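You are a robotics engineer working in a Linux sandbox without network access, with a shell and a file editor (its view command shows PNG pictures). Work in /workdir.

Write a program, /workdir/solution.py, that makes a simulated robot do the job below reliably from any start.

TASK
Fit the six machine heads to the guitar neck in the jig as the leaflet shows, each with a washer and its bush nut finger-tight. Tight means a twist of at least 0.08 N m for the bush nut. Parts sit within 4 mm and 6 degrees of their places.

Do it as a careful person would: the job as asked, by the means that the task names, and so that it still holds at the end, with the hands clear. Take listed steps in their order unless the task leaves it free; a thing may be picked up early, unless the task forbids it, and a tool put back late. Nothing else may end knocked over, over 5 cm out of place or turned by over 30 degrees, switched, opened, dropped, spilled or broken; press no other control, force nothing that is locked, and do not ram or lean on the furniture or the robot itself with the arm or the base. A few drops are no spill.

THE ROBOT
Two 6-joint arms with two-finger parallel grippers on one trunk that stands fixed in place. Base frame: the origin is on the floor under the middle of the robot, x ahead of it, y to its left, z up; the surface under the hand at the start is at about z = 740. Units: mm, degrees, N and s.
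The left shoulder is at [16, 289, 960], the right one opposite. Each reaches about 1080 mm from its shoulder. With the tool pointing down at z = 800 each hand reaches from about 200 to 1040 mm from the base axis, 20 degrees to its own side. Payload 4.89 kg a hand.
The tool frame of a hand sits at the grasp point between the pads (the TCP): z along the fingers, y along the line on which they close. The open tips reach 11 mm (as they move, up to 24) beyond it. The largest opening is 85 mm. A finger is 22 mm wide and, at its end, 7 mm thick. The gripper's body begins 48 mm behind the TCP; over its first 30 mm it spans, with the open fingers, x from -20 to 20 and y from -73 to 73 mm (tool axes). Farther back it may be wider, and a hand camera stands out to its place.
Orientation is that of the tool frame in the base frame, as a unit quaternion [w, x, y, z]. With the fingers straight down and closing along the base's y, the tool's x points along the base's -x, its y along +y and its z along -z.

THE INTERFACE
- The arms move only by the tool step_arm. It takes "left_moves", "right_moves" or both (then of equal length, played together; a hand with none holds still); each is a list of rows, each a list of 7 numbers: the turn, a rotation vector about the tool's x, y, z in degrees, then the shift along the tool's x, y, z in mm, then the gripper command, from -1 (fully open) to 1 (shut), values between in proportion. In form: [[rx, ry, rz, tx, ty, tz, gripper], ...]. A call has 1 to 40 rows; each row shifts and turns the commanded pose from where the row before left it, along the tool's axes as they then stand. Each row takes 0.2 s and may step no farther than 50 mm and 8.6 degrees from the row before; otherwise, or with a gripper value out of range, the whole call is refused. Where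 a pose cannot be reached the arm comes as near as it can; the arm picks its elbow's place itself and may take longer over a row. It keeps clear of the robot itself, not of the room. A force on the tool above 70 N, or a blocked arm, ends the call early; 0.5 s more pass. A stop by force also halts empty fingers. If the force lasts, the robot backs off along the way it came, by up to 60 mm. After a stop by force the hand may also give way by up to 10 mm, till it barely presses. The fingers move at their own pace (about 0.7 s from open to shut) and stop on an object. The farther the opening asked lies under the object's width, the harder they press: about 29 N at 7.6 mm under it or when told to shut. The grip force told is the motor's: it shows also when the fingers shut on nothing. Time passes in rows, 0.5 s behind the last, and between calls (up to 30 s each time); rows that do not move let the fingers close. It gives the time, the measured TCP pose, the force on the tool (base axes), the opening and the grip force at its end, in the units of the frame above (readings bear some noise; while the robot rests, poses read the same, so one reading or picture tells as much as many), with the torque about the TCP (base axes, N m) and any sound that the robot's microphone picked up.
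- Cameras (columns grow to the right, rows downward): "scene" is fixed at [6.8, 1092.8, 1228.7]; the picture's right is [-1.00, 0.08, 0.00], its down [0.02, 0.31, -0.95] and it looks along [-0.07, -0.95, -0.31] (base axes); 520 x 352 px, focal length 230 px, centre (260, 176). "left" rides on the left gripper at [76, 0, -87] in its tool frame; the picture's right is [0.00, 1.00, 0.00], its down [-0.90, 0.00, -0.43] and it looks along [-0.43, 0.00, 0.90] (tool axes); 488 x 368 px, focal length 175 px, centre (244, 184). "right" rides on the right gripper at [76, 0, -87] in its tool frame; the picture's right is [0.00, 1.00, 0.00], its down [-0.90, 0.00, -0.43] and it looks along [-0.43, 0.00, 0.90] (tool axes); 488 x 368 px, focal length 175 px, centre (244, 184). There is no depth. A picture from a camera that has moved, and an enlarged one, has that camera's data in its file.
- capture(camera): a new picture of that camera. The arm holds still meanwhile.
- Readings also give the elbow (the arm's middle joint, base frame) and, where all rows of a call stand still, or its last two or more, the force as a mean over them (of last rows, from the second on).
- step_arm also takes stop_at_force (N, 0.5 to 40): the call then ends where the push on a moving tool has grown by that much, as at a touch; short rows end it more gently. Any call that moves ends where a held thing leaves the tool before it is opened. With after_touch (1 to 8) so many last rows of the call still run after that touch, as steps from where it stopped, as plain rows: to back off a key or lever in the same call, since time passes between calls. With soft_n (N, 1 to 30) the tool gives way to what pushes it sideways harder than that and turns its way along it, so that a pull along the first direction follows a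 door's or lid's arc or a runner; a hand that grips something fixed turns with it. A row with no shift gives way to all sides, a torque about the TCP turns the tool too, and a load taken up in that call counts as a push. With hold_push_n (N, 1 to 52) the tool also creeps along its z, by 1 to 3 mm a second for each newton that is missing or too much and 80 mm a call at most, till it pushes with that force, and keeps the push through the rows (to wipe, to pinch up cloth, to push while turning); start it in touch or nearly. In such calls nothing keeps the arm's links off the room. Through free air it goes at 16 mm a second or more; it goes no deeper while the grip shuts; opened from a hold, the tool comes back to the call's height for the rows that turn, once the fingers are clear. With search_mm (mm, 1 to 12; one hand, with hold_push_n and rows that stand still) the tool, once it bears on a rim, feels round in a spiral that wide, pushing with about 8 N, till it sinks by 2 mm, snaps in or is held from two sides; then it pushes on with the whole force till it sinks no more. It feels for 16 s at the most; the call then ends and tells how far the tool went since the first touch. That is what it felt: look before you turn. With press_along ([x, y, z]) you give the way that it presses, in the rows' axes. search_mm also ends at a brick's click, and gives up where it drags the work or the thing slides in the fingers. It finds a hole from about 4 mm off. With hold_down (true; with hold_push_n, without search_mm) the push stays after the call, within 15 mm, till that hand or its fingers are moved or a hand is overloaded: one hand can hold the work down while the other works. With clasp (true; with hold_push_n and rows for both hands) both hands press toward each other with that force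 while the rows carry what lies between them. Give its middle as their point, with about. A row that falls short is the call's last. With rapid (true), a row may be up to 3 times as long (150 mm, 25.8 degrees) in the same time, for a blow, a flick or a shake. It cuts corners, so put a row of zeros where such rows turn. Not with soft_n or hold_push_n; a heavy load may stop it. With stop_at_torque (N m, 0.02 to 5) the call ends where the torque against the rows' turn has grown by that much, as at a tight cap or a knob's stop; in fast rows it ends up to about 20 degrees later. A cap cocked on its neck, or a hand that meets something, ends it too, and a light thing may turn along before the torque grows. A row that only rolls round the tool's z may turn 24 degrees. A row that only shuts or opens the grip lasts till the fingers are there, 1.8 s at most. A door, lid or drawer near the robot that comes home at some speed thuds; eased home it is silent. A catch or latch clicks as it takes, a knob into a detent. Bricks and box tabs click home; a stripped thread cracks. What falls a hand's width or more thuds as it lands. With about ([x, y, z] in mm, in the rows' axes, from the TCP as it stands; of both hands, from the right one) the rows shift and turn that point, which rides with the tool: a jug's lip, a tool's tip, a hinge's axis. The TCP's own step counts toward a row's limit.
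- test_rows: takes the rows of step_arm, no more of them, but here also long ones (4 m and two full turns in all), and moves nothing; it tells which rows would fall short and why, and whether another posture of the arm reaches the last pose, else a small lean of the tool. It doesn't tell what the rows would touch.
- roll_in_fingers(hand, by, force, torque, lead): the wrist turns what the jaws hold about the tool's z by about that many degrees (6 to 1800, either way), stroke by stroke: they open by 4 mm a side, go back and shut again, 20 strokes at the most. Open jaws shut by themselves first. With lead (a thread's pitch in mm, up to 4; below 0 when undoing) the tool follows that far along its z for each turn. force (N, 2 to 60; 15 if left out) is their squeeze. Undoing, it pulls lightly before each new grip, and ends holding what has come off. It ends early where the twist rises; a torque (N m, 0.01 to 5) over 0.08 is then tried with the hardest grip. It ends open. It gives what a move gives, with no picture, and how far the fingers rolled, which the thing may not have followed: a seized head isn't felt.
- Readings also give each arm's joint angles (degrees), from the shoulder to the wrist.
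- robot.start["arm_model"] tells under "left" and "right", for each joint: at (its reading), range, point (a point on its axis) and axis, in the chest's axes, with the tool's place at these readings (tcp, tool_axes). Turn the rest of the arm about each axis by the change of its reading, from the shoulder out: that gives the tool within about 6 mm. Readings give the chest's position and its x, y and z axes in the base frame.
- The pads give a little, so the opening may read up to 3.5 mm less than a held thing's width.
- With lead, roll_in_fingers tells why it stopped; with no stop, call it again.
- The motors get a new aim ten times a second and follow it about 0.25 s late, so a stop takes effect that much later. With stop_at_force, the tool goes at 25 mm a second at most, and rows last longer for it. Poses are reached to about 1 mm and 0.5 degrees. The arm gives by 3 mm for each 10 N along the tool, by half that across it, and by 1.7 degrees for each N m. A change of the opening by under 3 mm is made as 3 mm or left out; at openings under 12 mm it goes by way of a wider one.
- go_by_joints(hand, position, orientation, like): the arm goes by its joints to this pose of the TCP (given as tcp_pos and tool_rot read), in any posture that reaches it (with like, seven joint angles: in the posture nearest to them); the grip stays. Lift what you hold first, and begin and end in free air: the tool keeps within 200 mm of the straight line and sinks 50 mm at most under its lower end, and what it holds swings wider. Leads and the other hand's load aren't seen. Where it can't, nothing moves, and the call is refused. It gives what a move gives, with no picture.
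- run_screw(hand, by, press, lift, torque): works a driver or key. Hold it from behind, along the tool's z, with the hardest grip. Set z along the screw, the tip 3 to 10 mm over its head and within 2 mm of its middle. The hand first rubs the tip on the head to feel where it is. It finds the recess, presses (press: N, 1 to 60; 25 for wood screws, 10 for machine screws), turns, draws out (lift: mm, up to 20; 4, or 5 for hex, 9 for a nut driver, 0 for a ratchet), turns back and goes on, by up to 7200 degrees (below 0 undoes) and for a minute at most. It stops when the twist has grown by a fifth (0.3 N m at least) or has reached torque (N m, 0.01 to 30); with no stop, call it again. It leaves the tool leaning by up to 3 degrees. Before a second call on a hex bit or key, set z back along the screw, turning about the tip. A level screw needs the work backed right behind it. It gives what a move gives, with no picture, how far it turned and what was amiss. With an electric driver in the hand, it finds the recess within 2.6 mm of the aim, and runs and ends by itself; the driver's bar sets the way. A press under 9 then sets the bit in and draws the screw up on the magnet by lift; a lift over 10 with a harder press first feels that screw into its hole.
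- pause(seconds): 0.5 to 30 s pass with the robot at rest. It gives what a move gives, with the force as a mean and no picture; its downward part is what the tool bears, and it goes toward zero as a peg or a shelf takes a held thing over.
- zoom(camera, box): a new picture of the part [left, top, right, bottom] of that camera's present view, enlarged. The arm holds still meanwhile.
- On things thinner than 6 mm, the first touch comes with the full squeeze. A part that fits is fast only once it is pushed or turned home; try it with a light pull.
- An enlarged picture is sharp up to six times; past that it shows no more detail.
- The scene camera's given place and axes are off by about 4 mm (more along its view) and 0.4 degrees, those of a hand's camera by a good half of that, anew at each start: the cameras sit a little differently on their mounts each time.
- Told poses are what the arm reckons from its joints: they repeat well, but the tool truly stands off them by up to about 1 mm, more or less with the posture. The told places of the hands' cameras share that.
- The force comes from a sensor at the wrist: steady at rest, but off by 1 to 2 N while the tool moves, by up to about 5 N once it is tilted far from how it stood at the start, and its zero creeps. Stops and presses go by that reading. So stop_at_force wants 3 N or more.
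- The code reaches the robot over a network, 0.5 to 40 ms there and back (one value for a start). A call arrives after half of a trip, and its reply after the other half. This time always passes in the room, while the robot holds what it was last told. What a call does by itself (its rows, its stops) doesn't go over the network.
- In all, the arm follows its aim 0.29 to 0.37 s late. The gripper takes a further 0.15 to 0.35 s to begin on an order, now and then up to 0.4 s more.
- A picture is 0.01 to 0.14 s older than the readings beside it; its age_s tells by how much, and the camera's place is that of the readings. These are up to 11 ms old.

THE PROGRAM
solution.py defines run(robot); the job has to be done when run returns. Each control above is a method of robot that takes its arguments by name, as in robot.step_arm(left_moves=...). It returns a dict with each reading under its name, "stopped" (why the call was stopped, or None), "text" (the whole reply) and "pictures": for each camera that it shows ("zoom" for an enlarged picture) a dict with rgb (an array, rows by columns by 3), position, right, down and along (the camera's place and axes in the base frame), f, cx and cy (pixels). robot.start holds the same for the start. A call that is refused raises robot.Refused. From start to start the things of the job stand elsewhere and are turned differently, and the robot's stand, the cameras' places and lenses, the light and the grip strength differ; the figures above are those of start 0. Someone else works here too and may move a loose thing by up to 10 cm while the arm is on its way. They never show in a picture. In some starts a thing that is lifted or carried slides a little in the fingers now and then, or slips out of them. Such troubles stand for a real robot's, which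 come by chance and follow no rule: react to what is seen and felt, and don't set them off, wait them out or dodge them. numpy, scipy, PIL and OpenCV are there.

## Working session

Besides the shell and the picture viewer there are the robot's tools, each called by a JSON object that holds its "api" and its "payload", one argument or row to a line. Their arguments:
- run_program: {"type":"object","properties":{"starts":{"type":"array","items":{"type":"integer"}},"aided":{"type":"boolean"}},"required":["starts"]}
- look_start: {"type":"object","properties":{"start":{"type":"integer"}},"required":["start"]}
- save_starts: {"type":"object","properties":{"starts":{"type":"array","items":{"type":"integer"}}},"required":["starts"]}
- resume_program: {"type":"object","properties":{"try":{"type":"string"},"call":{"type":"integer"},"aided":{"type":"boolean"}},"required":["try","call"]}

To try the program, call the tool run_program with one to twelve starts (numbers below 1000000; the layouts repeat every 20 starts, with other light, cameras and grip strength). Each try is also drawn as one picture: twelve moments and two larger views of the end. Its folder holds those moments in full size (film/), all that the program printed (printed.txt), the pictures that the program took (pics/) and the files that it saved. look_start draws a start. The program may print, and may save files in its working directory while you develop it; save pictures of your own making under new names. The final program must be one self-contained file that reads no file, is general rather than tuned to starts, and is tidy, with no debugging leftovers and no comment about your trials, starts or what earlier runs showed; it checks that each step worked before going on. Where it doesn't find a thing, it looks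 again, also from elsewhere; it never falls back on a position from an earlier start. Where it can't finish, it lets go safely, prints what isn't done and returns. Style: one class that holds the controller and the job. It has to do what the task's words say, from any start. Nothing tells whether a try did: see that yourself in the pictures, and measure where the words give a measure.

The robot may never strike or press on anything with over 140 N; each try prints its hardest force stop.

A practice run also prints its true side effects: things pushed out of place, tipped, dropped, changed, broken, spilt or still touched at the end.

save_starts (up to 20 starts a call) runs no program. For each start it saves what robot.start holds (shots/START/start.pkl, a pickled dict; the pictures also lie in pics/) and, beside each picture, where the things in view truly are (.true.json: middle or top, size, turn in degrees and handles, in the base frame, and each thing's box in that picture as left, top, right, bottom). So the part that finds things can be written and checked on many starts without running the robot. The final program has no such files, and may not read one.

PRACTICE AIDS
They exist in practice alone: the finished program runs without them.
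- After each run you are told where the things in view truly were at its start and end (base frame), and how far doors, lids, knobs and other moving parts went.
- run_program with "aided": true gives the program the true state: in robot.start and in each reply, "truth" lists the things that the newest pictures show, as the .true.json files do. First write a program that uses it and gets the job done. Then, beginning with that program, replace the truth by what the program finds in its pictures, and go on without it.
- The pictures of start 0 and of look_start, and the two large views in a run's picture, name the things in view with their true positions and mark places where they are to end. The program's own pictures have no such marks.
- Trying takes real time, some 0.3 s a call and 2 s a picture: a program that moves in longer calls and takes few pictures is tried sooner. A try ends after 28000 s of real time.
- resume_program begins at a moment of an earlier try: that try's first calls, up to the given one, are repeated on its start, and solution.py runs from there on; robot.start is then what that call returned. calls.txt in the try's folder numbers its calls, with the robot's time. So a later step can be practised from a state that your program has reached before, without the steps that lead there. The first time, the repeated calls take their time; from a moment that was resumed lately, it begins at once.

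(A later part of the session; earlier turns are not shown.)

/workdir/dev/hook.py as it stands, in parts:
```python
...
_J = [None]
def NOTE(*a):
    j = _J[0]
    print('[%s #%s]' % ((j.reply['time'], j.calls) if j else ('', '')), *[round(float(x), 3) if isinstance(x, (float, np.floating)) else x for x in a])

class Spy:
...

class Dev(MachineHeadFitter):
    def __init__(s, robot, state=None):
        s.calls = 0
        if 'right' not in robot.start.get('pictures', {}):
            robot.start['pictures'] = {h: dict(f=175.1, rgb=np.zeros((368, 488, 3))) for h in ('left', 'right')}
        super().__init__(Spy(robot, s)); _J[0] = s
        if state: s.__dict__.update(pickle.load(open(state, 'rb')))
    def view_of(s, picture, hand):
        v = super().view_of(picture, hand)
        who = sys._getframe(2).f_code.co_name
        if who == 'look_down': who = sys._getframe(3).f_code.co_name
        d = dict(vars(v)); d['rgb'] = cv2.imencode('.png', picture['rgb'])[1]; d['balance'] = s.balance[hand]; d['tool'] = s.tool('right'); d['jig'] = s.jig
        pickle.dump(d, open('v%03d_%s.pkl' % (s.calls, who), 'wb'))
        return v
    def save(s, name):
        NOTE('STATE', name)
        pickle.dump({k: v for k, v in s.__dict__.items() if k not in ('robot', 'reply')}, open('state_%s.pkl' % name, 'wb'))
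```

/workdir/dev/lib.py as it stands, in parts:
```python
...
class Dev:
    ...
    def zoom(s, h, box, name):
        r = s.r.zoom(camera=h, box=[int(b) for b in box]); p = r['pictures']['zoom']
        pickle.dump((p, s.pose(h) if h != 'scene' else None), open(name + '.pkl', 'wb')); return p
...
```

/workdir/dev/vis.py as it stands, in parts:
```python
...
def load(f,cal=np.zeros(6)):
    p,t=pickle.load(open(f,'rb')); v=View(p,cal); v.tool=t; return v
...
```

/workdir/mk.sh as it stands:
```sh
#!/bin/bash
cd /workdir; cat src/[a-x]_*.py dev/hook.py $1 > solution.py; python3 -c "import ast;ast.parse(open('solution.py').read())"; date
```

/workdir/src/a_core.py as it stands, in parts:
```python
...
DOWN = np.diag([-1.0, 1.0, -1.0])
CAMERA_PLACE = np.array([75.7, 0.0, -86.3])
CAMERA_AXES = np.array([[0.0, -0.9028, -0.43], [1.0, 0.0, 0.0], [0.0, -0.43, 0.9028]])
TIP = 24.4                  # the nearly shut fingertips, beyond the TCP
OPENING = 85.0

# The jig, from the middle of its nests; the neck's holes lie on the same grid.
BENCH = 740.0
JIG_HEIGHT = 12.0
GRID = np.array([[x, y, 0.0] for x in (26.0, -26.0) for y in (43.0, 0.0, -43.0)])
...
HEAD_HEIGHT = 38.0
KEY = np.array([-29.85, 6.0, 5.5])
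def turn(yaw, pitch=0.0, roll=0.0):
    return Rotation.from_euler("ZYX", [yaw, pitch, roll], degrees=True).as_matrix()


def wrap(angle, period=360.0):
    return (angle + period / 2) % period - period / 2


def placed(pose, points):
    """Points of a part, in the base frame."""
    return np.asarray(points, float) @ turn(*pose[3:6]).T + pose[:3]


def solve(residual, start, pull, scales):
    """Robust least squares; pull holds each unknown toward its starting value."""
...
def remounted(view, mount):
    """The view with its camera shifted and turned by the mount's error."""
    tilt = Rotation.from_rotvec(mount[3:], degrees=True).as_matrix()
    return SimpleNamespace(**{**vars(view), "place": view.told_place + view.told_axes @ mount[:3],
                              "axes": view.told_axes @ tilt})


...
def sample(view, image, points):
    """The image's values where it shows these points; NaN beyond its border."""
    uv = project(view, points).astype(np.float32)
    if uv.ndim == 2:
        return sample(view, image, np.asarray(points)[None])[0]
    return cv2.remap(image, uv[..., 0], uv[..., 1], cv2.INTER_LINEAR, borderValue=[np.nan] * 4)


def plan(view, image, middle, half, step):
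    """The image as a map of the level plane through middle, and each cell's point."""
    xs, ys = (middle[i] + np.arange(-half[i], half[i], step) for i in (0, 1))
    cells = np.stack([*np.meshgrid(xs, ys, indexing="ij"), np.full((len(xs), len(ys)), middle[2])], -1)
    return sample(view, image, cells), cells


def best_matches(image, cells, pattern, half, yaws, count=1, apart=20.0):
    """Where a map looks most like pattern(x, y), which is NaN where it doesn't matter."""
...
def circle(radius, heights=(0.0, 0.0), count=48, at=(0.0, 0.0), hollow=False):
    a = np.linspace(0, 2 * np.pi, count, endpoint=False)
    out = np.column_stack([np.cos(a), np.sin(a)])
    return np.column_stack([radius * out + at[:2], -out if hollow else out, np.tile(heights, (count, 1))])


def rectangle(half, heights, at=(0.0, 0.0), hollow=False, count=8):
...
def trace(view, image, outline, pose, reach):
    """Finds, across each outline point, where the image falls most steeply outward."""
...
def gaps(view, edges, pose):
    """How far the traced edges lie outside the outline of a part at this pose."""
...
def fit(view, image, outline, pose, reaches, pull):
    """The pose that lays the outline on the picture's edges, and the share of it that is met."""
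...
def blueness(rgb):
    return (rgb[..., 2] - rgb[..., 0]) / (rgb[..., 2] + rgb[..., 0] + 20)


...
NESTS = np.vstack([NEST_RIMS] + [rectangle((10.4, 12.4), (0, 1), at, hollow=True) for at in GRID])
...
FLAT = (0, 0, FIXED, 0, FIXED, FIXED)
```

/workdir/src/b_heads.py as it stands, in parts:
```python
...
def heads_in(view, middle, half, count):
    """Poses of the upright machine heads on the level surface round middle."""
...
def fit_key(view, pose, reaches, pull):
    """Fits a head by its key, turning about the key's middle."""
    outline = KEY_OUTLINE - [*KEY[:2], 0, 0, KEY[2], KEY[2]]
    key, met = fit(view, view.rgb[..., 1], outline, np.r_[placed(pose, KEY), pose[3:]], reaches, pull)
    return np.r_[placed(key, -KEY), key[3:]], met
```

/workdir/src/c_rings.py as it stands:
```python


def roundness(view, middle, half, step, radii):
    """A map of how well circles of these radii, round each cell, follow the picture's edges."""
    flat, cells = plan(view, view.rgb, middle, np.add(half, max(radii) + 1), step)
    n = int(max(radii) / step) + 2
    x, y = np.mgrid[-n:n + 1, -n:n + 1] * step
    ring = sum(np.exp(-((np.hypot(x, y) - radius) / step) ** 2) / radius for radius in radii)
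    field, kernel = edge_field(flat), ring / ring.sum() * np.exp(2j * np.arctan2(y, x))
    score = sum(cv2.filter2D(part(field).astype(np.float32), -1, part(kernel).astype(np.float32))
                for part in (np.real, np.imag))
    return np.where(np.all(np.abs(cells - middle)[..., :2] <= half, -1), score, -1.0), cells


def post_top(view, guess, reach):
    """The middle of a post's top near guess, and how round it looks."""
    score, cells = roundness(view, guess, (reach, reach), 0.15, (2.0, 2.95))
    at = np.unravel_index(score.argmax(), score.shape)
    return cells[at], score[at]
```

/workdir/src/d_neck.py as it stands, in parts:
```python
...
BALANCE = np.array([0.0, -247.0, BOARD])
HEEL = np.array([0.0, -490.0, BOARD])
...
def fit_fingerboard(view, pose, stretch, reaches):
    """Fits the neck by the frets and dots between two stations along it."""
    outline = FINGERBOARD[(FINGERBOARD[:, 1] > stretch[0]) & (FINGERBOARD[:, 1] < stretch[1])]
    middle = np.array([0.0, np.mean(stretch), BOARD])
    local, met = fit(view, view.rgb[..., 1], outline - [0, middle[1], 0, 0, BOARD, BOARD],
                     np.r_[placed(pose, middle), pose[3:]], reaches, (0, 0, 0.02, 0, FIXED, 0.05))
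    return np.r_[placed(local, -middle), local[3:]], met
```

View /workdir/tmp/a.png

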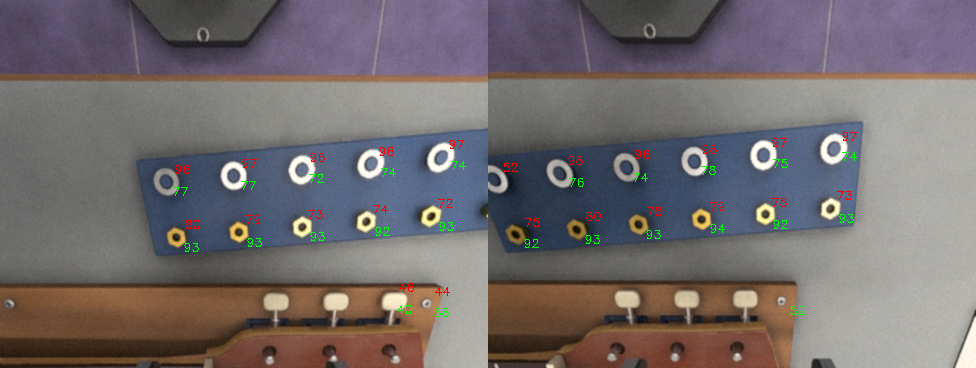

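```bash
cd /workdir; python3 - <<'E'
s=open('src/a_core.py').read()
s=s.replace('''OPENING = 85.0
''','''OPENING = 85.0
REACH = 885.0               # from an arm's upright axis, with the fingers down near the bench
WRIST = 162.0               # the wrist's turn either way
''')
open('src/a_core.py','w').write(s)
s=open('src/c_rings.py').read()
s+='''

def hexagon(half, heights):
    """Flats face along y."""
    side = rectangle((half, half * np.tan(np.pi / 6)), heights)[:8]
    return np.vstack([np.column_stack([side[:, :2] @ spin, side[:, 2:4] @ spin, side[:, 4:]])
                      for spin in (turn(angle)[:2, :2] for angle in range(30, 360, 60))])


# The small parts, from the middle of their top faces.
WASHER = SimpleNamespace(name="washer", radii=(4.35, 7.5), tint=(-0.15, 0.13), width=15.0, bite=2.6,
                         outline=np.vstack([circle(7.5, (-0.6, 0)), circle(4.35, (-0.6, 0), hollow=True)]))
NUT = SimpleNamespace(name="bush nut", radii=(3.1, 5.8), tint=(-1.0, -0.13), width=11.0, bite=3.4,
                      outline=np.vstack([hexagon(5.5, (0, 0)), circle(3.1, count=24, hollow=True)]))
PEG_HEIGHT = 17.3
FACE = 24.0                 # the seated headstock's face, above the jig


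def rings_in(view, kind, middle, half, count):
    """Places of the washers or nuts that lie level with middle."""
    step = max(0.3, 1.2 * (view.place[2] - middle[2]) / view.f)
    score, cells = roundness(view, middle, half, step, kind.radii)
    ring = circle(np.mean(kind.radii), count=16)[:, [0, 1, 4]]
    found = []
    for _ in range(count):
        at = np.unravel_index(score.argmax(), score.shape)
        if score[at] < 0.55:
            break
        tint = np.nanmedian(blueness(sample(view, view.rgb, cells[at] + ring)))
        NOTE(kind.name, cells[at], score[at], tint)
        if kind.tint[0] < tint < kind.tint[1]:
            found.append(np.r_[cells[at], 0.0, 0.0, 0.0])
        score[np.linalg.norm(cells - cells[at], axis=-1) < 10] = -1
    return found


def fit_ring(view, kind, pose, pull=FLAT):
    image = view.rgb[..., 1]
    fits = [fit(view, image, kind.outline, np.r_[pose[:3], pose[3] + swing, pose[4:]], (1.2, 0.8, 0.5), pull)
            for swing in ((0, -20, 20) if kind is NUT else (0,))]
    return max(fits, key=lambda result: result[1])
'''
open('src/c_rings.py','w').write(s)
E
cat > src/n_class.py <<'E'


class MachineHeadFitter:
    """One hand works at a time, whichever reaches better, while the other waits to its side."""

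    def __init__(self, robot):
        self.robot = robot
        self.reply = robot.start
        self.left, self.right = (
            SimpleNamespace(name=name, side=side, axis=np.array([60.0, 420.0 * side]), opening=OPENING,
                            f=robot.start["pictures"][name]["f"],
                            size=np.array(robot.start["pictures"][name]["rgb"].shape[1::-1], float),
                            mount=np.zeros(6), balance=np.ones(3), jig=None)
            for name, side in (("left", 1), ("right", -1)))
        self.arm = self.right
        self.loose_heads = []

    # Moving. Places are those of the fingertips; yaw 0 has the camera on the robot's side.

    def reading(self, name):
        return np.array(self.reply[f"{self.arm.name}_{name}"])

    def tool(self):
        axes = Rotation.from_quat(np.roll(self.reading("tool_rot"), -1)).as_matrix()
        return self.reading("tcp_pos") + TIP * axes[:, 2], axes

    def yaw(self):
        axes = self.tool()[1]
        return float(np.degrees(np.arctan2(-axes[0, 1], axes[1, 1])))

    def in_hand(self, point):
        tip, axes = self.tool()
        return axes.T @ (point[:3] - tip)

    def in_base(self, point):
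        tip, axes = self.tool()
        return tip + axes @ point

    @staticmethod
    def distance(arm, point):
        return np.linalg.norm(point[:2] - arm.axis)

    def heading(self, tip):
        """The yaw at which the wrist is in the middle of its range."""
        x, y = tip[:2] - self.arm.axis
        return np.degrees(np.arctan2(y, x) + self.arm.side * np.arcsin(min(1.0, 127 / np.hypot(x, y))))

    def step(self, rows, **options):
        """Plays rows of [turn, shift] with the present opening. True if nothing stopped them."""
        grip = 1 - 2 * self.arm.opening / OPENING
        for i in range(0, len(rows), 40):
            moves = [[*map(float, row), grip] for row in rows[i:i + 40]]
            self.reply = self.robot.step_arm(**{self.arm.name + "_moves": moves}, **options)
            if self.reply["stopped"]:
                return False
        return True

    def rows_through(self, poses):
        """Rows that pass through poses (tip, axes). The robot rounds each to 0.1, so the rest is carried on."""
        tip, axes = self.tool()
        tcp, rows = tip - TIP * axes[:, 2], []
        for next_tip, next_axes in poses:
            row = np.r_[Rotation.from_matrix(axes.T @ next_axes).as_rotvec(degrees=True),
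                        axes.T @ (next_tip - TIP * next_axes[:, 2] - tcp)].round(1)
            tcp, axes = tcp + axes @ row[3:], axes @ Rotation.from_rotvec(row[:3], degrees=True).as_matrix()
            rows.append(row)
        return rows

    def move(self, *stations, pace=40.0, rest=2, **options):
        """Goes through stations (tip, yaw) with the fingers straight down."""
        tip = self.tool()[0]
        yaw = self.heading(tip) + wrap(self.yaw() - self.heading(tip))
        poses = []
        for goal, goal_yaw in stations:
            goal = np.asarray(goal, float)
            goal_yaw = self.heading(goal) + wrap(goal_yaw - self.heading(goal))
            count = int(np.ceil(max(np.linalg.norm(goal - tip) / pace, abs(goal_yaw - yaw) / (pace / 5), 1e-3)))
            shares = (np.r_[np.arange(count) + 0.5, count] / count) if count > 1 else [1.0]
            poses += [(tip + share * (goal - tip), turn(yaw + share * (goal_yaw - yaw)) @ DOWN) for share in shares]
            tip, yaw = goal, goal_yaw
        return self.step(self.rows_through(poses) + [STILL] * rest, **options)

    def travel(self, tip, yaw, over=None, **options):
        """Goes up to the height over, across, and down to tip."""
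        here, over = self.tool()[0], over or self.clear
        stations = [(np.r_[here[:2], over], self.yaw())] if here[2] < over - 2 else []
        if tip[2] < over - 2:
            stations.append((np.r_[tip[:2], over], yaw))
        return self.move(*stations, (tip, yaw), **options)

    def shift(self, by, swing=0.0, pace=20.0, rest=0, **options):
        """A straight move, given in the base frame, and a turn about the upright."""
        tip, axes = self.tool()
        count = max(1, int(np.ceil(max(np.linalg.norm(by) / pace, abs(swing) / 6))))
        shares = np.arange(1, count + 1) / count
        poses = [(tip + np.multiply(by, share), turn(swing * share) @ axes) for share in shares]
        return self.step(self.rows_through(poses) + [STILL] * rest, **options)

    def align(self, point, goal, within=0.6, tries=3):
        """Nudges the hand, which moves by whole millimetres, until a point that rides with it is at goal."""
        for _ in range(tries):
            miss = goal - self.in_base(point)
            NOTE("align", miss)
            if np.abs(miss[:2]).max() < within and abs(miss[2]) < max(within, 0.7):
                return
            self.shift(miss.round())

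    def press(self, depth, force, pace=1.5):
        """Goes down until the push has grown by force. True if it did so within depth."""
        return not self.shift([0, 0, -depth], pace=pace, stop_at_force=force)

    def grip(self, opening):
        self.arm.opening = opening
        self.step([STILL])
        return self.reading("gripper_width")

    def park(self):
        self.travel(np.array([430.0, 520.0 * self.arm.side, 990.0]), 0, BENCH + 120, rest=0)

    def use(self, arm):
        if arm is not self.arm:
            self.park()
            self.arm = arm

    # Seeing.

    def view_of(self, picture):
        u, _, vt = np.linalg.svd(np.column_stack([picture[name] for name in ("right", "down", "along")]))
        axes = u @ vt
        view = SimpleNamespace(rgb=(picture["rgb"] * self.arm.balance).astype(np.float32), f=picture["f"],
                               centre=np.array([picture["cx"], picture["cy"]]) - 0.5, told_axes=axes,
                               told_place=self.reading("tcp_pos") + axes @ CAMERA_AXES.T @ CAMERA_PLACE)
        return remounted(view, self.arm.mount)

    def look(self, point=None, span=None):
        """A picture from the hand's camera, enlarged to about span mm round point if that is given."""
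        arm = self.arm
        if point is None:
            return self.view_of(self.robot.capture(camera=arm.name)["pictures"][arm.name])
        q = (self.in_hand(point) + [0, 0, TIP] - CAMERA_PLACE) @ CAMERA_AXES - arm.mount[:3]
        half = arm.size / 2 * np.clip(span * arm.f / q[2] / arm.size[0], 1 / 6, 1)
        middle = np.clip(arm.f * q[:2] / q[2] + arm.size / 2, half, arm.size - half)
        box = [int(round(a)) for a in (*(middle - half), *(middle + half))]
        return self.view_of(self.robot.zoom(camera=arm.name, box=box)["pictures"]["zoom"])

    def look_down(self, point, height, span, yaw=0.0, ahead=0.0):
        """Looks at point, ahead of the spot under the camera, with the fingertips at height."""
        tip = np.r_[point[:2], height] + turn(yaw) @ [CAMERA_PLACE[0] - ahead, 0, 0]
        limit = REACH - max(0.0, height - 850) / 4
        tip[:2] = self.arm.axis + (tip[:2] - self.arm.axis) * min(1.0, limit / self.distance(self.arm, tip))
        self.travel(tip, yaw, min(self.clear, max(height, self.tool()[0][2])), rest=3)
        return self.look(point, span)

    # Step 1 of the leaflet: the jig. Each hand finds it in its own reckoning.

    @property
    def jig(self):
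        return self.arm.jig

    @property
    def bench(self):
        return self.jig[2] - JIG_HEIGHT

    @property
    def clear(self):
        """A height at which empty fingertips pass over everything in the work area."""
        return self.jig[2] + 52

    def find_jig(self):
        """Finds the nests from high up and takes the bench's grey as the camera's neutral."""
        for spot in ((640, 40), (560, 200), (620, -200)):
            self.move(((*spot, 1010), 0))
            view = self.look()
            blue, cells = plan(view, blueness(view.rgb), (spot[0] - 20, spot[1], BENCH + JIG_HEIGHT), (220, 350), 2.0)
            score, jig = best_matches(blue, cells, nests_pattern, (65, 80), range(-20, 21, 5))[0]
            NOTE("jig", score, jig)
            if score > 0.48:
                bench = plan(view, view.rgb, placed(jig, (-115, -250, -JIG_HEIGHT)), (45, 200), 3.0)[0]
                grey = np.nanmedian(bench.reshape(-1, 3), axis=0)
                self.arm.balance = grey.mean() / grey
                self.arm.jig = fit(view, blueness(view.rgb), NESTS, jig, (4, 3, 2), FLAT)[0]
                return
        raise RuntimeError("the jig was not found")

    def trace_nests(self, view):
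        blue = blueness(cv2.GaussianBlur(view.rgb, (0, 0), 0.6))
        flat, cells = plan(view, blue, self.jig[:3] + [0, 0, 1], (75, 90), 1.0)
        guess = best_matches(flat, cells, nests_pattern, (60, 75), [self.jig[3]])[0][1]
        pose, met = fit(view, blue, NESTS, guess, (4, 4, 3, 2, 1), (0, 0, 0, 0, 3, 3))
        NOTE("nests", pose, met)
        return trace(view, blue, NESTS, pose, 0.8), met

    def calibrate(self):
        """Feels the jig's height, then gets the camera's mount and the jig's pose from several sides."""
        heading = self.heading(self.jig)
        self.arm.opening = 14.0
        self.travel(placed(self.jig, (0, -130, 10)), heading - 90 * self.arm.side)
        if not self.press(20, 4):
            raise RuntimeError("the jig's top was not felt")
        self.jig[2] = self.tool()[0][2]
        self.arm.opening = OPENING
        shots = []
        for swing, ahead, aside, height in ((-90, 40, 35, 50), (-90, 10, -45, 60), (0, 30, 0, 50),
                                            (90, 40, -45, 50), (90, 10, 35, 60)):
            yaw = heading + swing * self.arm.side
            spot = self.jig[:3] + turn(heading) @ [aside, 0, 0]
            self.look_down_to(spot, self.jig[2] + height, yaw, ahead)
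            view = self.look(self.jig, 185)
            edges, met = self.trace_nests(view)
            if met > 0.6:
                shots.append((view, edges))
        if len(shots) < 4:
            raise RuntimeError("the nests were not seen well enough")

        def residual(x):
            return np.concatenate([gaps(remounted(view, x[:6]), edges, x[6:]) for view, edges in shots])

        x = solve(residual, np.r_[np.zeros(6), self.jig], [0.2] * 3 + [3] * 3 + list(FLAT), (30, 10, 3, 1, 0.5, 0.4))
        NOTE("mount", x, np.median(np.abs(residual(x))))
        if np.median(np.abs(residual(x))) > 0.4:
            raise RuntimeError("the views of the nests disagree")
        self.arm.mount, self.arm.jig = x[:6], x[6:]

    def set_up(self):
        for arm in (self.left, self.right):
            self.use(arm)
            self.find_jig()
            self.calibrate()

    # Step 2: the machine heads.

    def nest(self, index):
        """A head's pose in its nest: the key points outward."""
        return np.r_[placed(self.jig, GRID[index]), self.jig[3] + (180 if GRID[index, 0] > 0 else 0), 0, 0]

    def survey_heads(self, wanted):
        """Looks along the bench until so many loose heads are seen."""
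        self.use(self.right)
        self.arm.opening = OPENING
        for x, y in ((-130, -260), (-130, -520), (-90, 120), (40, -260)):
            spot = placed(self.jig, (x, y, -JIG_HEIGHT))
            view = self.look_down(spot, spot[2] + 150, 520)
            for head in heads_in(view, spot, (190, 270), 24):
                in_nests = np.all(np.abs(head[:2] - self.jig[:2]) < (45, 65))
                if not in_nests and all(np.linalg.norm(head[:2] - other[:2]) > 20 for other in self.loose_heads):
                    self.loose_heads.append(head)
            if len(self.loose_heads) >= wanted:
                return

    def grasp_twist(self, *poses):
        """The least turn of a head in the hand that keeps the wrist in range at these poses."""
        return min(range(-45, 46, 3), key=lambda twist: abs(twist) + 100 * sum(
            max(0, abs(wrap(pose[3] - twist - self.heading(pose))) - WRIST) for pose in poses))

    def pick_head(self, head, nest):
        """Takes a head by its post, key toward the camera. Its pose as gripped, or None."""
        self.arm.opening = 24.0
        for _ in range(3):
            yaw = head[3] - self.grasp_twist(head, nest)
            self.travel(head[:3] + [0, 0, HEAD_HEIGHT + 14], yaw)
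            view = self.look(placed(head, KEY / 2), 105)
            seen = heads_in(view, placed(head, KEY * [1, 1, 0]), (35, 35), 2)
            if not seen:
                return None
            nearest = min(seen, key=lambda pose: np.linalg.norm(pose[:2] - head[:2]))
            before, head = head, fit_key(view, nearest, (1.0, 0.8), FLAT)[0]
            if np.linalg.norm(head[:2] - before[:2]) < 6 and abs(wrap(head[3] - before[3])) < 10:
                break
        else:
            return None
        above = self.tool()[0][2]
        self.move((np.r_[head[:2], above - 8], yaw), (head[:3] + [0, 0, 18], yaw), pace=12, rest=0)
        self.align(np.zeros(3), head[:3] + [0, 0, 18], within=0.9)
        width = self.grip(0.0)
        NOTE("gripped head", head, width)
        if not 2.0 < width < 7.5:
            self.grip(24.0)
            return None
        tip, axes = self.tool()
        head[:3] -= axes[:, 1] * (axes[:, 1] @ (head[:3] - tip))
        return head

    def seat_head(self, head, nest):
        """Carries the gripped head to its nest and sets it in. True if it then stands there."""
        foot, twist = self.in_hand(head), wrap(head[3] - self.yaw())
        self.travel(nest[:3] + [0, 0, foot[2] + 7], nest[3] - twist, self.jig[2] + HEAD_HEIGHT + 8 + foot[2])
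        NOTE("carried", self.reading("gripper_width"))
        guess = np.r_[self.in_base(foot), self.yaw() + twist, 0, 0]
        view = self.look(placed(guess, KEY / 2 + [0, 0, 6]), 75)
        head, met = fit_key(view, guess, (3, 1.5, 0.8), FLAT)
        NOTE("in hand", head - guess, met)
        foot = self.in_hand(head) * [1, 0, 1]
        key = placed(head, KEY) - self.in_base(foot)
        twist = wrap(np.degrees(np.arctan2(key[1], key[0]) - np.arctan2(KEY[1], KEY[0])) - self.yaw())
        aim = placed(nest, (-0.4, 0, 4))
        self.move((aim - self.in_base(foot) + self.tool()[0], nest[3] - twist), rest=0)
        self.align(foot, aim)
        self.step([STILL] * 4, hold_push_n=5)
        NOTE("seated", (self.in_base(foot) - nest[:3]) @ turn(nest[3]), wrap(self.yaw() + twist - nest[3]), self.reading("ft_force"))
        if self.in_base(foot)[2] > nest[2] + 0.7:
            self.step([[0, 0, 0, x, y, 0] for x, y in ((1, 0), (0, 1), (0, -1), (0, -1), (0, 1), (-1, 0))], hold_push_n=5)
            NOTE("rubbed", (self.in_base(foot) - nest[:3]) @ turn(nest[3]), self.reading("ft_force"))
        self.grip(20.0)
        self.shift([0, 0, self.clear - self.tool()[0][2]], rest=2)
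        view = self.look(placed(nest, KEY / 2 + [0, 0, 6]), 90)
        seen, met = fit_key(view, nest, (3, 1.5, 0.8), FLAT)
        top = (post_top(view, nest[:3] + [0, 0, HEAD_HEIGHT], 6)[0] - nest[:3]) @ turn(nest[3])
        foot = (seen[:3] - nest[:3]) @ turn(nest[3])
        NOTE("check", foot, wrap(seen[3] - nest[3]), met, top)
        if met > 0.7 and all(-2.0 < at[0] < 0.8 and abs(at[1]) < 1.1 for at in (top, foot)):
            return True
        if met > 0.7:
            self.loose_heads.insert(0, seen)
        return False

    def fit_heads(self):
        empty = list(range(6))
        for _ in range(16):
            if not empty:
                return
            if not self.loose_heads:
                self.survey_heads(len(empty))
                if not self.loose_heads:
                    break
            far = [i for i in empty if self.distance(self.right, self.nest(i)) > REACH]
            if far or any(self.distance(self.right, head) > REACH for head in self.loose_heads):
                self.use(self.left)
                self.loose_heads.sort(key=lambda pose: self.distance(self.left, pose))
            else:
                self.use(self.right)
            head = self.loose_heads.pop(0)
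            index = min(far or empty, key=lambda i: (np.linalg.norm(self.nest(i)[:2] - head[:2]) > 20,
                                                     abs(wrap(self.nest(i)[3] - head[3]))))
            head = self.pick_head(head, self.nest(index))
            if head is not None and self.seat_head(head, self.nest(index)):
                empty.remove(index)
        if empty:
            raise RuntimeError(f"{len(empty)} machine heads are not in their nests")

    # Step 3: the neck.

    def find_neck(self):
        """The neck's pose from its frets and dots."""
        for x, y in ((130, -250), (60, -120), (130, -380)):
            spot = placed(self.jig, (x, y, 38))
            view = self.look_down(spot, spot[2] + 140, 560, ahead=70)
            flat, cells = plan(view, np.log(view.rgb[..., 1] + 20), spot, (220, 300), 1.5)
            score, middle = best_matches(flat, cells, fingerboard_pattern, (60, 145), range(-16, 17))[0]
            NOTE("neck", score, middle)
            if score > 0.4:
                neck = np.r_[placed(middle, -BALANCE), middle[3:]]
                return fit_fingerboard(view, neck, (-400, -120), (3, 2, 1.5))[0]
        raise RuntimeError("the neck was not found")

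    def see_fingerboard(self, neck):
        """The neck's pose from the stretch round the hand."""
        view = self.look(placed(neck, BALANCE - [0, 45, 0]), 190)
        seen, met = fit_fingerboard(view, neck, (BALANCE[1] - 100, BALANCE[1] + 20), (5, 3, 2, 1, 0.8))
        NOTE("fingerboard", seen - self.jig, "moved", seen - neck, met, "heel", placed(seen, HEEL) - placed(self.jig, HEEL), self.reading("ft_force"), self.reading("torque"))
        return seen if met > 0.6 else None

    def carried(self, pose, before):
        """Where a part is that has ridden with the hand since the tool stood at before."""
        tip, axes = self.tool()
        swing = axes @ before[1].T
        angles = Rotation.from_matrix(swing @ turn(*pose[3:])).as_euler("ZYX", degrees=True)
        return np.r_[tip + swing @ (pose[:3] - before[0]), angles]

    def pick_neck(self, neck):
        """Grips the neck at its balance point. Its pose, or None."""
        self.arm.opening = 66.0
        self.travel(placed(neck, BALANCE) + [0, 0, 10], neck[3] + 90, self.clear + 10, rest=3)
        neck = self.see_fingerboard(neck)
        if neck is None:
            return None
        grasp = placed(neck, BALANCE) - [0, 0, 22]
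        self.move((grasp + [0, 0, 24], neck[3] + 90), (grasp, neck[3] + 90), pace=12, rest=0)
        self.align(np.zeros(3), grasp)
        if 42 < self.grip(0.0) < 52:
            return neck
        self.grip(66.0)
        return None

    def steer_neck(self, neck, rise):
        """Holds the neck over its place, rise above it, true to what the hand can do. Its pose."""
        for _ in range(6):
            lean = abs(BALANCE[1] * np.radians(neck[5]))
            miss = placed(self.jig, BALANCE + [0, 0, FACE + rise + lean]) - placed(neck, BALANCE)
            swing = wrap(self.jig[3] - neck[3])
            if np.abs(miss[:2]).max() < 0.65 and abs(miss[2]) < 2 and abs(swing) < 0.27:
                break
            before = self.tool()
            self.shift(miss.round(), round(swing * 2) / 2, pace=15, rest=4)
            neck = self.see_fingerboard(self.carried(neck, before))
        return neck

    def fit_neck(self):
        neck = self.find_neck()
        ends = (placed(neck, BALANCE), placed(self.jig, BALANCE))
        self.use(min(self.left, self.right, key=lambda arm: max(self.distance(arm, end) for end in ends)))
        for _ in range(4):
            on_posts = np.linalg.norm(neck[:2] - self.jig[:2]) < 3 and neck[2] < self.jig[2] + FACE + 10
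            neck = self.pick_neck(neck)
            if neck is None:
                neck = self.find_neck()
                continue
            before = self.tool()
            self.shift([0, 0, 12 if on_posts else 40], pace=6, rest=3)
            neck = self.see_fingerboard(self.carried(neck, before))
            if not on_posts:
                neck = self.steer_neck(neck, 36)
                before = self.tool()
                self.shift([0, 0, -22], pace=3, rest=3)
                neck = self.see_fingerboard(self.carried(neck, before))
            neck = self.steer_neck(neck, 13)
            self.press(24, 9)
            self.grip(66.0)
            self.shift([0, 0, 32], rest=3)
            neck = self.see_fingerboard(np.r_[placed(self.jig, (0, 0, FACE)), self.jig[3:]])
            heel = placed(neck, HEEL) - placed(self.jig, HEEL + [0, 0, FACE])
            if abs(neck[2] - self.jig[2] - FACE) < 2 and abs(heel[2]) < 2.5:
                return
        raise RuntimeError("the neck is not seated")

    # Steps 4 and 5: the washers and the bush nuts.

    def survey_rings(self, kind):
        spot = placed(self.jig, (-135, -10, PEG_HEIGHT - JIG_HEIGHT))
        view = self.look_down(spot, spot[2] + 110, 430)
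        return sorted(rings_in(view, kind, spot, (100, 220), 16), key=lambda pose: pose[1])

    def pick_ring(self, kind, ring):
        self.arm.opening = kind.width + 10
        self.travel(ring[:3] + [0, 0, 10], 0, rest=3)
        view = self.look(ring, 70)
        seen = rings_in(view, kind, ring[:3], (12, 12), 1)
        if not seen:
            return None
        ring, met = fit_ring(view, kind, seen[0])
        yaw = wrap(ring[3], 60) if kind is NUT else 0
        NOTE("ring", ring, met)
        grasp = ring[:3] - [0, 0, kind.bite]
        self.move((grasp + [0, 0, 8], yaw), (grasp, yaw), pace=6, rest=0)
        self.align(np.zeros(3), grasp)
        width = self.grip(kind.width - 8)
        NOTE("gripped", width, self.in_hand(ring), self.reading("ft_force"), self.reading("gripper_force"))
        return ring

    def over_post(self, kind, ring, index, gap):
        before = self.tool()
        post = placed(self.jig, GRID[index] + [0, 0, HEAD_HEIGHT])
        self.shift([0, 0, 12], pace=4)
        self.travel(post + [0, 0, 22], 0, self.clear + 8, rest=3)
        ring = self.carried(ring, before)
        view = self.look(ring[:3] - [0, 0, 10], 60)
        seen, met = fit_ring(view, kind, ring)
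        top, score = post_top(view, post, 3)
        NOTE("held", self.in_hand(seen), seen - ring, met, "post", top - post, score, self.reading("gripper_width"))
        point = self.in_hand(seen)
        self.shift(top + [0, 0, gap] - self.in_base(point), pace=8)
        self.align(point, top + [0, 0, gap])
        return point, top

    def fit_washer(self, ring, index, off=(0, 0, 0)):
        ring = self.pick_ring(WASHER, ring)
        point, top = self.over_post(WASHER, ring, index, 3)
        self.shift([0, 0, -10], pace=3)
        self.align(point, top - [0, 0, 7] + off)
        self.press(12, 4)
        NOTE("down", self.in_base(point) - top, self.tool()[0] - self.jig[:3], self.reading("ft_force"))
        self.grip(22.0)
        view = self.look_down(top, self.clear, 50)
        face = np.r_[top[:2], self.jig[2] + FACE + 1.2, 0, 0, 0]
        seen, met = fit_ring(view, WASHER, face)
        NOTE("washer at", seen - face, met, "post", post_top(view, top, 3)[0] - top)

    def fit_nut(self, ring, index):
        ring = self.pick_ring(NUT, ring)
        point, top = self.over_post(NUT, ring, index, 12)
        self.press(26, 5)
        NOTE("down", self.in_base(point) - top, self.in_base(point) - self.jig[:3], self.reading("ft_force"), self.reading("torque"))
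        self.look(self.tool()[0], 60)
        self.reply = self.robot.roll_in_fingers(hand=self.arm.name, by=1800, force=15, torque=0.15, lead=1.0)
        NOTE("rolled", self.in_base(point) - top, self.in_base(point) - self.jig[:3], self.yaw(), self.reading("gripper_width"), self.reading("ft_force"), self.reading("torque"))
        self.arm.opening = 22.0
        self.look(self.tool()[0], 60)
        self.look_down(top, self.clear, 50)
E
python3 - <<'E'
s=open('/workdir/src/n_class.py').read()
s=s.replace('''    def look_down(self, point, height, span, yaw=0.0, ahead=0.0):
        """Looks at point, ahead of the spot under the camera, with the fingertips at height."""
''','''    def hover(self, point, height, yaw, ahead):
        """Brings the camera over point, or so far behind it, with the fingertips at height."""
''').replace('''        self.travel(tip, yaw, min(self.clear, max(height, self.tool()[0][2])), rest=3)
        return self.look(point, span)
''','''        self.travel(tip, yaw, rest=3)

    def look_down(self, point, height, span, yaw=0.0, ahead=0.0):
        self.hover(point, height, yaw, ahead)
        return self.look(point, span)
''').replace("self.look_down_to(","self.hover(").replace("(-90, 40, 35, 50), (-90, 10, -45, 60), (0, 30, 0, 50),","(-90, 40, 35, 52), (-90, 10, -45, 62), (0, 30, 0, 52),").replace("(90, 40, -45, 50), (90, 10, 35, 60)","(90, 40, -45, 52), (90, 10, 35, 62)")
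s=s.replace('''        for arm in (self.left, self.right):
            self.use(arm)''','''        for arm in (self.left, self.right):
            self.use(arm)''')
open('/workdir/src/n_class.py','w').write(s)
s=open('/workdir/src/a_core.py').read()
s=s.replace("OPENING = 85.0\n","OPENING = 85.0\nSTILL = [0.0] * 6\n")
open('/workdir/src/a_core.py','w').write(s)
s=open('/workdir/dev/hook.py').read()
a=s.index('class Dev(')
s=s[:a]+'''class Dev(MachineHeadFitter):
    def __init__(s, robot, state=None):
        s.calls = 0
        if 'right' not in robot.start.get('pictures', {}) or 'left' not in robot.start['pictures']:
            robot.start['pictures'] = {h: dict(f=175.1, rgb=np.zeros((368, 488, 3))) for h in ('left', 'right')}
        super().__init__(Spy(robot, s)); _J[0] = s
        if state: s.__dict__.update(pickle.load(open(state, 'rb')))
    def view_of(s, picture):
        v = super().view_of(picture)
        who = sys._getframe(2).f_code.co_name
        if who == 'look_down': who = sys._getframe(3).f_code.co_name
        d = dict(vars(v)); d['rgb'] = cv2.imencode('.png', picture['rgb'])[1]; d['balance'] = s.arm.balance; d['tool'] = s.tool(); d['jig'] = s.jig
        pickle.dump(d, open('v%03d_%s.pkl' % (s.calls, who), 'wb'))
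        return v
    def save(s, name):
        s.step([STILL])
        NOTE('STATE', name)
        pickle.dump({k: v for k, v in s.__dict__.items() if k not in ('robot', 'reply')}, open('state_%s.pkl' % name, 'wb'))
'''
open('/workdir/dev/hook.py','w').write(s)
E
cat > dev/m1.py <<'E'
def run(robot):
    j = Dev(robot)
    j.set_up(); j.save('cal'); j.fit_heads(); j.save('heads'); j.fit_neck(); j.use(j.left); j.save('neck')
    W = j.survey_rings(WASHER); N = j.survey_rings(NUT)
    j.fit_washer(W[0], 0); j.save('w0')
    j.fit_nut(N[0], 0)
E
./mk.sh dev/m1.py
```

```text
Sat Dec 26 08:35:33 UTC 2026
```

{"api": "run_program", "payload": {
  "starts": [0,15]
}}

```text
start 0: the program ran to its end; ended at 337 s after 172 calls; force stops 0; side effects: none; picture: runs/012_start0/film.png
truly, at the start (base frame, mm): guitar neck middle [692.0, -105.0, 779.0], turned -92.0 degrees; machine head middle [386.0, -199.0, 759.0], turned 177.0 degrees; washer middle [392.0, 129.0, 757.0], turned -90.0 degrees; machine head middle [440.0, -165.0, 759.0], turned 153.0 degrees; washer middle [392.0, 87.0, 757.0], turned -90.0 degrees; machine head middle [397.0, -285.0, 759.0], turned -164.0 degrees; washer middle [392.0, 45.0, 757.0], turned -90.0 degrees; machine head middle [409.0, -471.0, 759.0], turned -40.0 degrees; washer middle [392.0, 3.0, 757.0], turned -90.0 degrees; machine head middle [415.0, -347.0, 759.0], turned 95.0 degrees; washer middle [392.0, -39.0, 757.0], turned -90.0 degrees; machine head middle [434.0, -399.0, 759.0], turned 82.0 degrees; washer middle [392.0, -81.0, 757.0], turned -90.0 degrees; bush nut middle [426.0, 129.0, 753.0], turned -90.0 degrees; bush nut middle [426.0, 87.0, 753.0], turned -90.0 degrees; bush nut middle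 [426.0, 45.0, 753.0], turned -90.0 degrees
truly, at the end (base frame, mm): guitar neck middle [547.0, -180.0, 777.0], turned -90.0 degrees; machine head middle [508.0, 58.0, 771.0], turned 90.0 degrees; machine head middle [586.0, 98.0, 771.0], turned -92.0 degrees; machine head middle [586.0, 12.0, 771.0], turned -90.0 degrees; machine head middle [507.0, 15.0, 771.0], turned 90.0 degrees; machine head middle [586.0, 55.0, 771.0], turned -90.0 degrees; bush nut middle [573.0, 100.0, 780.0], turned -79.0 degrees; neck stand middle [692.0, -114.0, 753.0], turned -92.0 degrees; white parts box lid flap middle [552.0, 315.0, 741.0], turned to 0.0 degrees (shut 90.0, open 0.0); peg board middle [410.0, 33.0, 749.0], turned -90.0 degrees; white parts box left lid wing middle [654.0, 409.0, 741.0], turned to 0.0 degrees (shut 90.0, open 0.0); white parts box lid middle [552.0, 413.0, 741.0], turned to 0.0 degrees (shut 90.0, open 0.0); leaflet middle [876.0, -206.0, 873.0], turned -90.0 degrees; white parts box right lid wing middle [450.0, 409.0, 741.0], turned to 0.0 degrees (shut 90.0, open 0.0); white parts box left back ear middle [664.0, 515.0, 741.0], turned to 0.0 degrees (shut 90.0, open 0.0); white parts box back wall middle [552.0, 515.0, 741.0], turned to -0.0 degrees (shut 90.0, open 0.0)
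truly, parts that move: white parts box right back ear turns from 90 (shut) to 0 (open) degrees: 0 at the start, 0 to 0 on the way, 0 at the end; white parts box right side turns from 90 (shut) to 0 (open) degrees: -0 at the start, -0 to -0 on the way, -0 at the end; white parts box right lid wing turns from 90 (shut) to 0 (open) degrees: 0 at the start, 0 to 0 on the way, 0 at the end; white parts box back wall turns from 90 (shut) to 0 (open) degrees: -0 at the start, -0 to -0 on the way, -0 at the end; white parts box lid turns from 90 (shut) to 0 (open) degrees: 0 at the start, 0 to 0 on the way, 0 at the end; white parts box lid flap turns from 90 (shut) to 0 (open) degrees: 0 at the start, 0 to 0 on the way, 0 at the end; white parts box right front ear turns from 90 (shut) to 0 (open) degrees: -0 at the start, -0 to -0 on the way, -0 at the end; white parts box left lid wing turns from 90 (shut) to 0 (open) degrees: 0 at the start, 0 to 0 on the way, 0 at the end
.9 #136] washer [425.67 -38.55 757.4 ] 0.877 -0.16
[228.9 #136] washer [425.67   2.58 757.4 ] 0.873 -0.106
[228.9 #136] washer [425.67 -80.86 757.4 ] 0.853 -0.192
[228.9 #136] washer [505.58 111.86 757.4 ] 0.564 -0.278
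[230.5 #138] bush nut [426.11   2.97 757.4 ] 0.955 -0.191
[230.5 #138] bush nut [426.11  45.24 757.4 ] 0.95 -0.225
[230.5 #138] bush nut [426.11 128.61 757.4 ] 0.945 -0.199
[230.5 #138] bush nut [426.11 -39.31 757.4 ] 0.94 -0.245
[230.5 #138] bush nut [426.11 -80.4  757.4 ] 0.922 -0.281
[230.5 #138] bush nut [426.11  86.34 757.4 ] 0.92 -0.316
[230.5 #138] bush nut [392.06  45.24 757.4 ] 0.892 0.02
[230.5 #138] bush nut [392.06  86.34 757.4 ] 0.888 0.031
[230.5 #138] bush nut [392.06 127.44 757.4 ] 0.868 -0.0
[230.5 #138] bush nut [392.06   2.97 757.4 ] 0.861 0.012
[230.5 #138] bush nut [392.06 -38.13 757.4 ] 0.858 0.013
[230.5 #138] bush nut [393.23 -80.4  757.4 ] 0.844 0.016
[230.5 #138] bush nut [505.96 112.17 757.4 ] 0.65 -0.249
[230.5 #138] bush nut [491.87 130.96 757.4 ] 0.645 -0.225
[230.5 #138] bush nut [507.13  26.45 757.4 ] 0.564 -0.197
[233.2 #140] washer [391.47 -80.96 757.4 ] 0.973 -0.032
[233.2 #140] ring [391.75 -81.06 757.4   -2.06  -0.     0.  ] 1.0
[234.7 #141] align [-0.   -0.41 -0.1 ]
[235.9 #142] gripped 1.1 [ 0.25  0.64 -0.3 ] [-0.3 -2.3  4.3] 10.0
[240.5 #145] held [ 2.77  1.21 -0.3 ] [  -2.52    0.58   -0.   -329.21   -0.     -0.  ] 0.312 post [-1.1 -0.2  0. ] 0.51 1.1
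[241.8 #146] align [ 0.06  0.5  -1.21]
[242.6 #147] align [-0.24  0.45 -1.11]
[243.4 #148] align [-0.99  0.45 -0.7 ]
[245.6 #150] align [-0.39  0.35 -6.39]
[246.5 #151] align [-0.39  0.45 -6.29]
[247.3 #152] align [-0.44  0.4  -6.19]
[249.2 #154] down [ 1.64 -0.51 -0.51] [29.25 41.12 37.2 ] [-0.3  0.4  4.3]
[252.4 #157] washer at [ 0.68 -0.09  0.   89.15  0.    0.  ] 0.302 post [1.15 0.25 0.  ]
[253.3 #158] STATE w0
[256.5 #160] bush nut [425.91 -72.8  757.4 ] 0.824 -0.488
[256.5 #160] ring [425.86 -72.83 757.4    0.05  -0.    -0.  ] 0.903
[258.4 #161] align [-0.29 -0.14  0.6 ]
[259.6 #162] gripped 10.8 [ 0.42 -0.15 -4.  ] [ 0.6  0.5 -0.1] 19.4
[264.1 #165] held [ 0.17  0.02 -4.  ] [ 0.25  0.17 -0.    0.26 -0.    0.  ] 0.778 post [-0.95 -0.05  0.  ] 0.517 10.8
[265.2 #166] align [-0.3  -0.26 -0.1 ]
[268.2 #167] down [ 0.5   0.16 -3.2 ] [25.48 43.15 34.8 ] [0.3 0.3 0.6] [-0.06  0.05  0.02]
   TEXT roll_in_fingers fingers rolled: 1070.0 | strokes: 7
[330.8 #169] rolled [ 1.16  0.   -4.7 ] [26.15 42.99 33.3 ] -169.788 18.5 [ 0.7 -0.1 -0.2] [0.04 0.11 0.  ]

start 15: the program ran to its end; ended at 337 s after 164 calls; force stops 0; side effects: none; picture: runs/012_start15/film.png
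truly, at the start (base frame, mm): guitar neck middle [864.0, -98.0, 779.0], turned -87.0 degrees; machine head middle [563.0, 23.0, 759.0], turned -110.0 degrees; washer middle [565.0, 312.0, 757.0], turned -98.0 degrees; machine head middle [521.0, -74.0, 759.0], turned -170.0 degrees; washer middle [559.0, 270.0, 757.0], turned -98.0 degrees; machine head middle [591.0, -82.0, 759.0], turned 88.0 degrees; washer middle [553.0, 229.0, 757.0], turned -98.0 degrees; machine head middle [554.0, -204.0, 759.0], turned 108.0 degrees; washer middle [547.0, 187.0, 757.0], turned -98.0 degrees; machine head middle [586.0, -400.0, 759.0], turned 178.0 degrees; washer middle [542.0, 146.0, 757.0], turned -98.0 degrees; machine head middle [558.0, -295.0, 759.0], turned -6.0 degrees; washer middle [536.0, 104.0, 757.0], turned -98.0 degrees; bush nut middle [598.0, 307.0, 753.0], turned -98.0 degrees; bush nut middle [593.0, 266.0, 753.0], turned -98.0 degrees; bush nut middle [587.0, 224.0, 753.0], turned -98.0 degrees
truly, at the end (base frame, mm): guitar neck middle [697.0, -30.0, 777.0], turned -90.0 degrees; machine head middle [736.0, 247.0, 771.0], turned -92.0 degrees; washer middle [563.0, 307.0, 757.0], turned -97.0 degrees; machine head middle [737.0, 205.0, 771.0], turned -90.0 degrees; washer middle [558.0, 266.0, 757.0], turned -98.0 degrees; machine head middle [658.0, 251.0, 771.0], turned 90.0 degrees; washer middle [552.0, 224.0, 757.0], turned -98.0 degrees; machine head middle [658.0, 208.0, 771.0], turned 90.0 degrees; washer middle [547.0, 182.0, 757.0], turned -98.0 degrees; machine head middle [658.0, 165.0, 771.0], turned 90.0 degrees; washer middle [541.0, 141.0, 757.0], turned -98.0 degrees; machine head middle [737.0, 162.0, 771.0], turned -90.0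 degrees; washer middle [533.0, 105.0, 755.0], turned -155.0 degrees; bush nut middle [597.0, 303.0, 753.0], turned -98.0 degrees; bush nut middle [591.0, 261.0, 753.0], turned -98.0 degrees; bush nut middle [586.0, 220.0, 753.0], turned -98.0 degrees
-0.108
[232.3 #132] washer [592.63 265.06 757.  ] 0.873 -0.091
[232.3 #132] washer [569.23  98.96 757.  ] 0.87 -0.228
[232.3 #132] washer [598.48 307.18 757.  ] 0.847 -0.116
[232.3 #132] washer [640.59 214.76 757.  ] 0.562 -0.096
[233.8 #134] bush nut [598.03 306.99 757.  ] 0.952 -0.179
[233.8 #134] bush nut [569.92  99.66 757.  ] 0.94 -0.345
[233.8 #134] bush nut [586.31 223.83 757.  ] 0.934 -0.16
[233.8 #134] bush nut [541.8  145.35 757.  ] 0.933 0.013
[233.8 #134] bush nut [547.66 187.51 757.  ] 0.927 0.011
[233.8 #134] bush nut [575.77 140.66 757.  ] 0.926 -0.283
[233.8 #134] bush nut [552.35 228.51 757.  ] 0.917 0.009
[233.8 #134] bush nut [581.63 182.83 757.  ] 0.909 -0.237
[233.8 #134] bush nut [535.95 104.35 757.  ] 0.901 0.011
[233.8 #134] bush nut [558.2  269.51 757.  ] 0.893 0.014
[233.8 #134] bush nut [592.17 265.99 757.  ] 0.89 -0.111
[233.8 #134] bush nut [564.06 310.5  757.  ] 0.88 0.013
[233.8 #134] bush nut [642.54 281.22 757.  ] 0.68 -0.225
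[233.8 #134] bush nut [656.6  261.31 757.  ] 0.628 -0.22
[236.3 #136] washer [535.18 103.81 757.  ] 0.971 -0.034
[236.3 #136] ring [535.24 103.91 757.    11.69  -0.    -0.  ] 0.979
[237.8 #137] align [-0.01  0.12 -0.3 ]
[239.3 #138] gripped 5.1 [ 0.85 -1.04  1.1 ] [0.5 4.2 8.6] 8.5
   STOP step_arm stopped in row 3 (left hand): the held thing left the tool; the commanded pose is now the measured one
[243.5 #141] held [ 1.37 -1.3   1.1 ] [ -0.52  -0.26  -0.   -13.89  -0.     0.  ] 0.281 post [-1.1 -0.2  0. ] 0.428 7.5
[244.7 #142] align [ 0.28 -0.08  0.19]
[246.1 #143] align [ 0.33 -0.08 -0.2 ]
[248.2 #144] down [ -0.18  -0.07 -14.1 ] [26.08 44.04 25.  ] [-0.6 -0.3  0.1]
[251.4 #147] washer at [ 0.39  0.1   0.   92.66 -0.    0.  ] 0.271 post [ 1.   -0.05  0.  ]
[252.2 #148] STATE w0
[255.2 #150] bush nut [568.52  94.66 757.  ] 0.904 -0.487
[255.2 #150] ring [568.57  94.72 757.    -7.38  -0.    -0.  ] 0.986
[257.9 #151] align [-0.33  0.22  0.1 ]
[259.1 #152] gripped 10.8 [ 0.35  0.18 -3.5 ] [-0.4 -0.9  0.9] 17.7
[263.5 #155] held [ 0.31 -0.18 -3.5 ] [ 0.04 -0.36 -0.    0.29 -0.    0.  ] 0.736 post [-1.25 -0.35  0.  ] 0.445 10.8
[264.5 #156] align [-0.15  0.61 -0.7 ]
[265.3 #157] align [ 0.15 -0.39  0.7 ]
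[266.1 #158] align [ 0.15 -0.39 -0.4 ]
[269.2 #159] down [ 0.55  0.29 -3.6 ] [25.29 42.94 34.4 ] [-0.8 -0.8  0.4] [ 0.11 -0.13  0.  ]
   TEXT roll_in_fingers fingers rolled: 1050.0 | strokes: 7
[331.8 #161] rolled [ 1.71  0.62 -4.9 ] [26.46 43.28 33.1 ] -149.871 18.3 [-0.2 -0.6 -0.1] [ 0.1  -0.03 -0.01]
```

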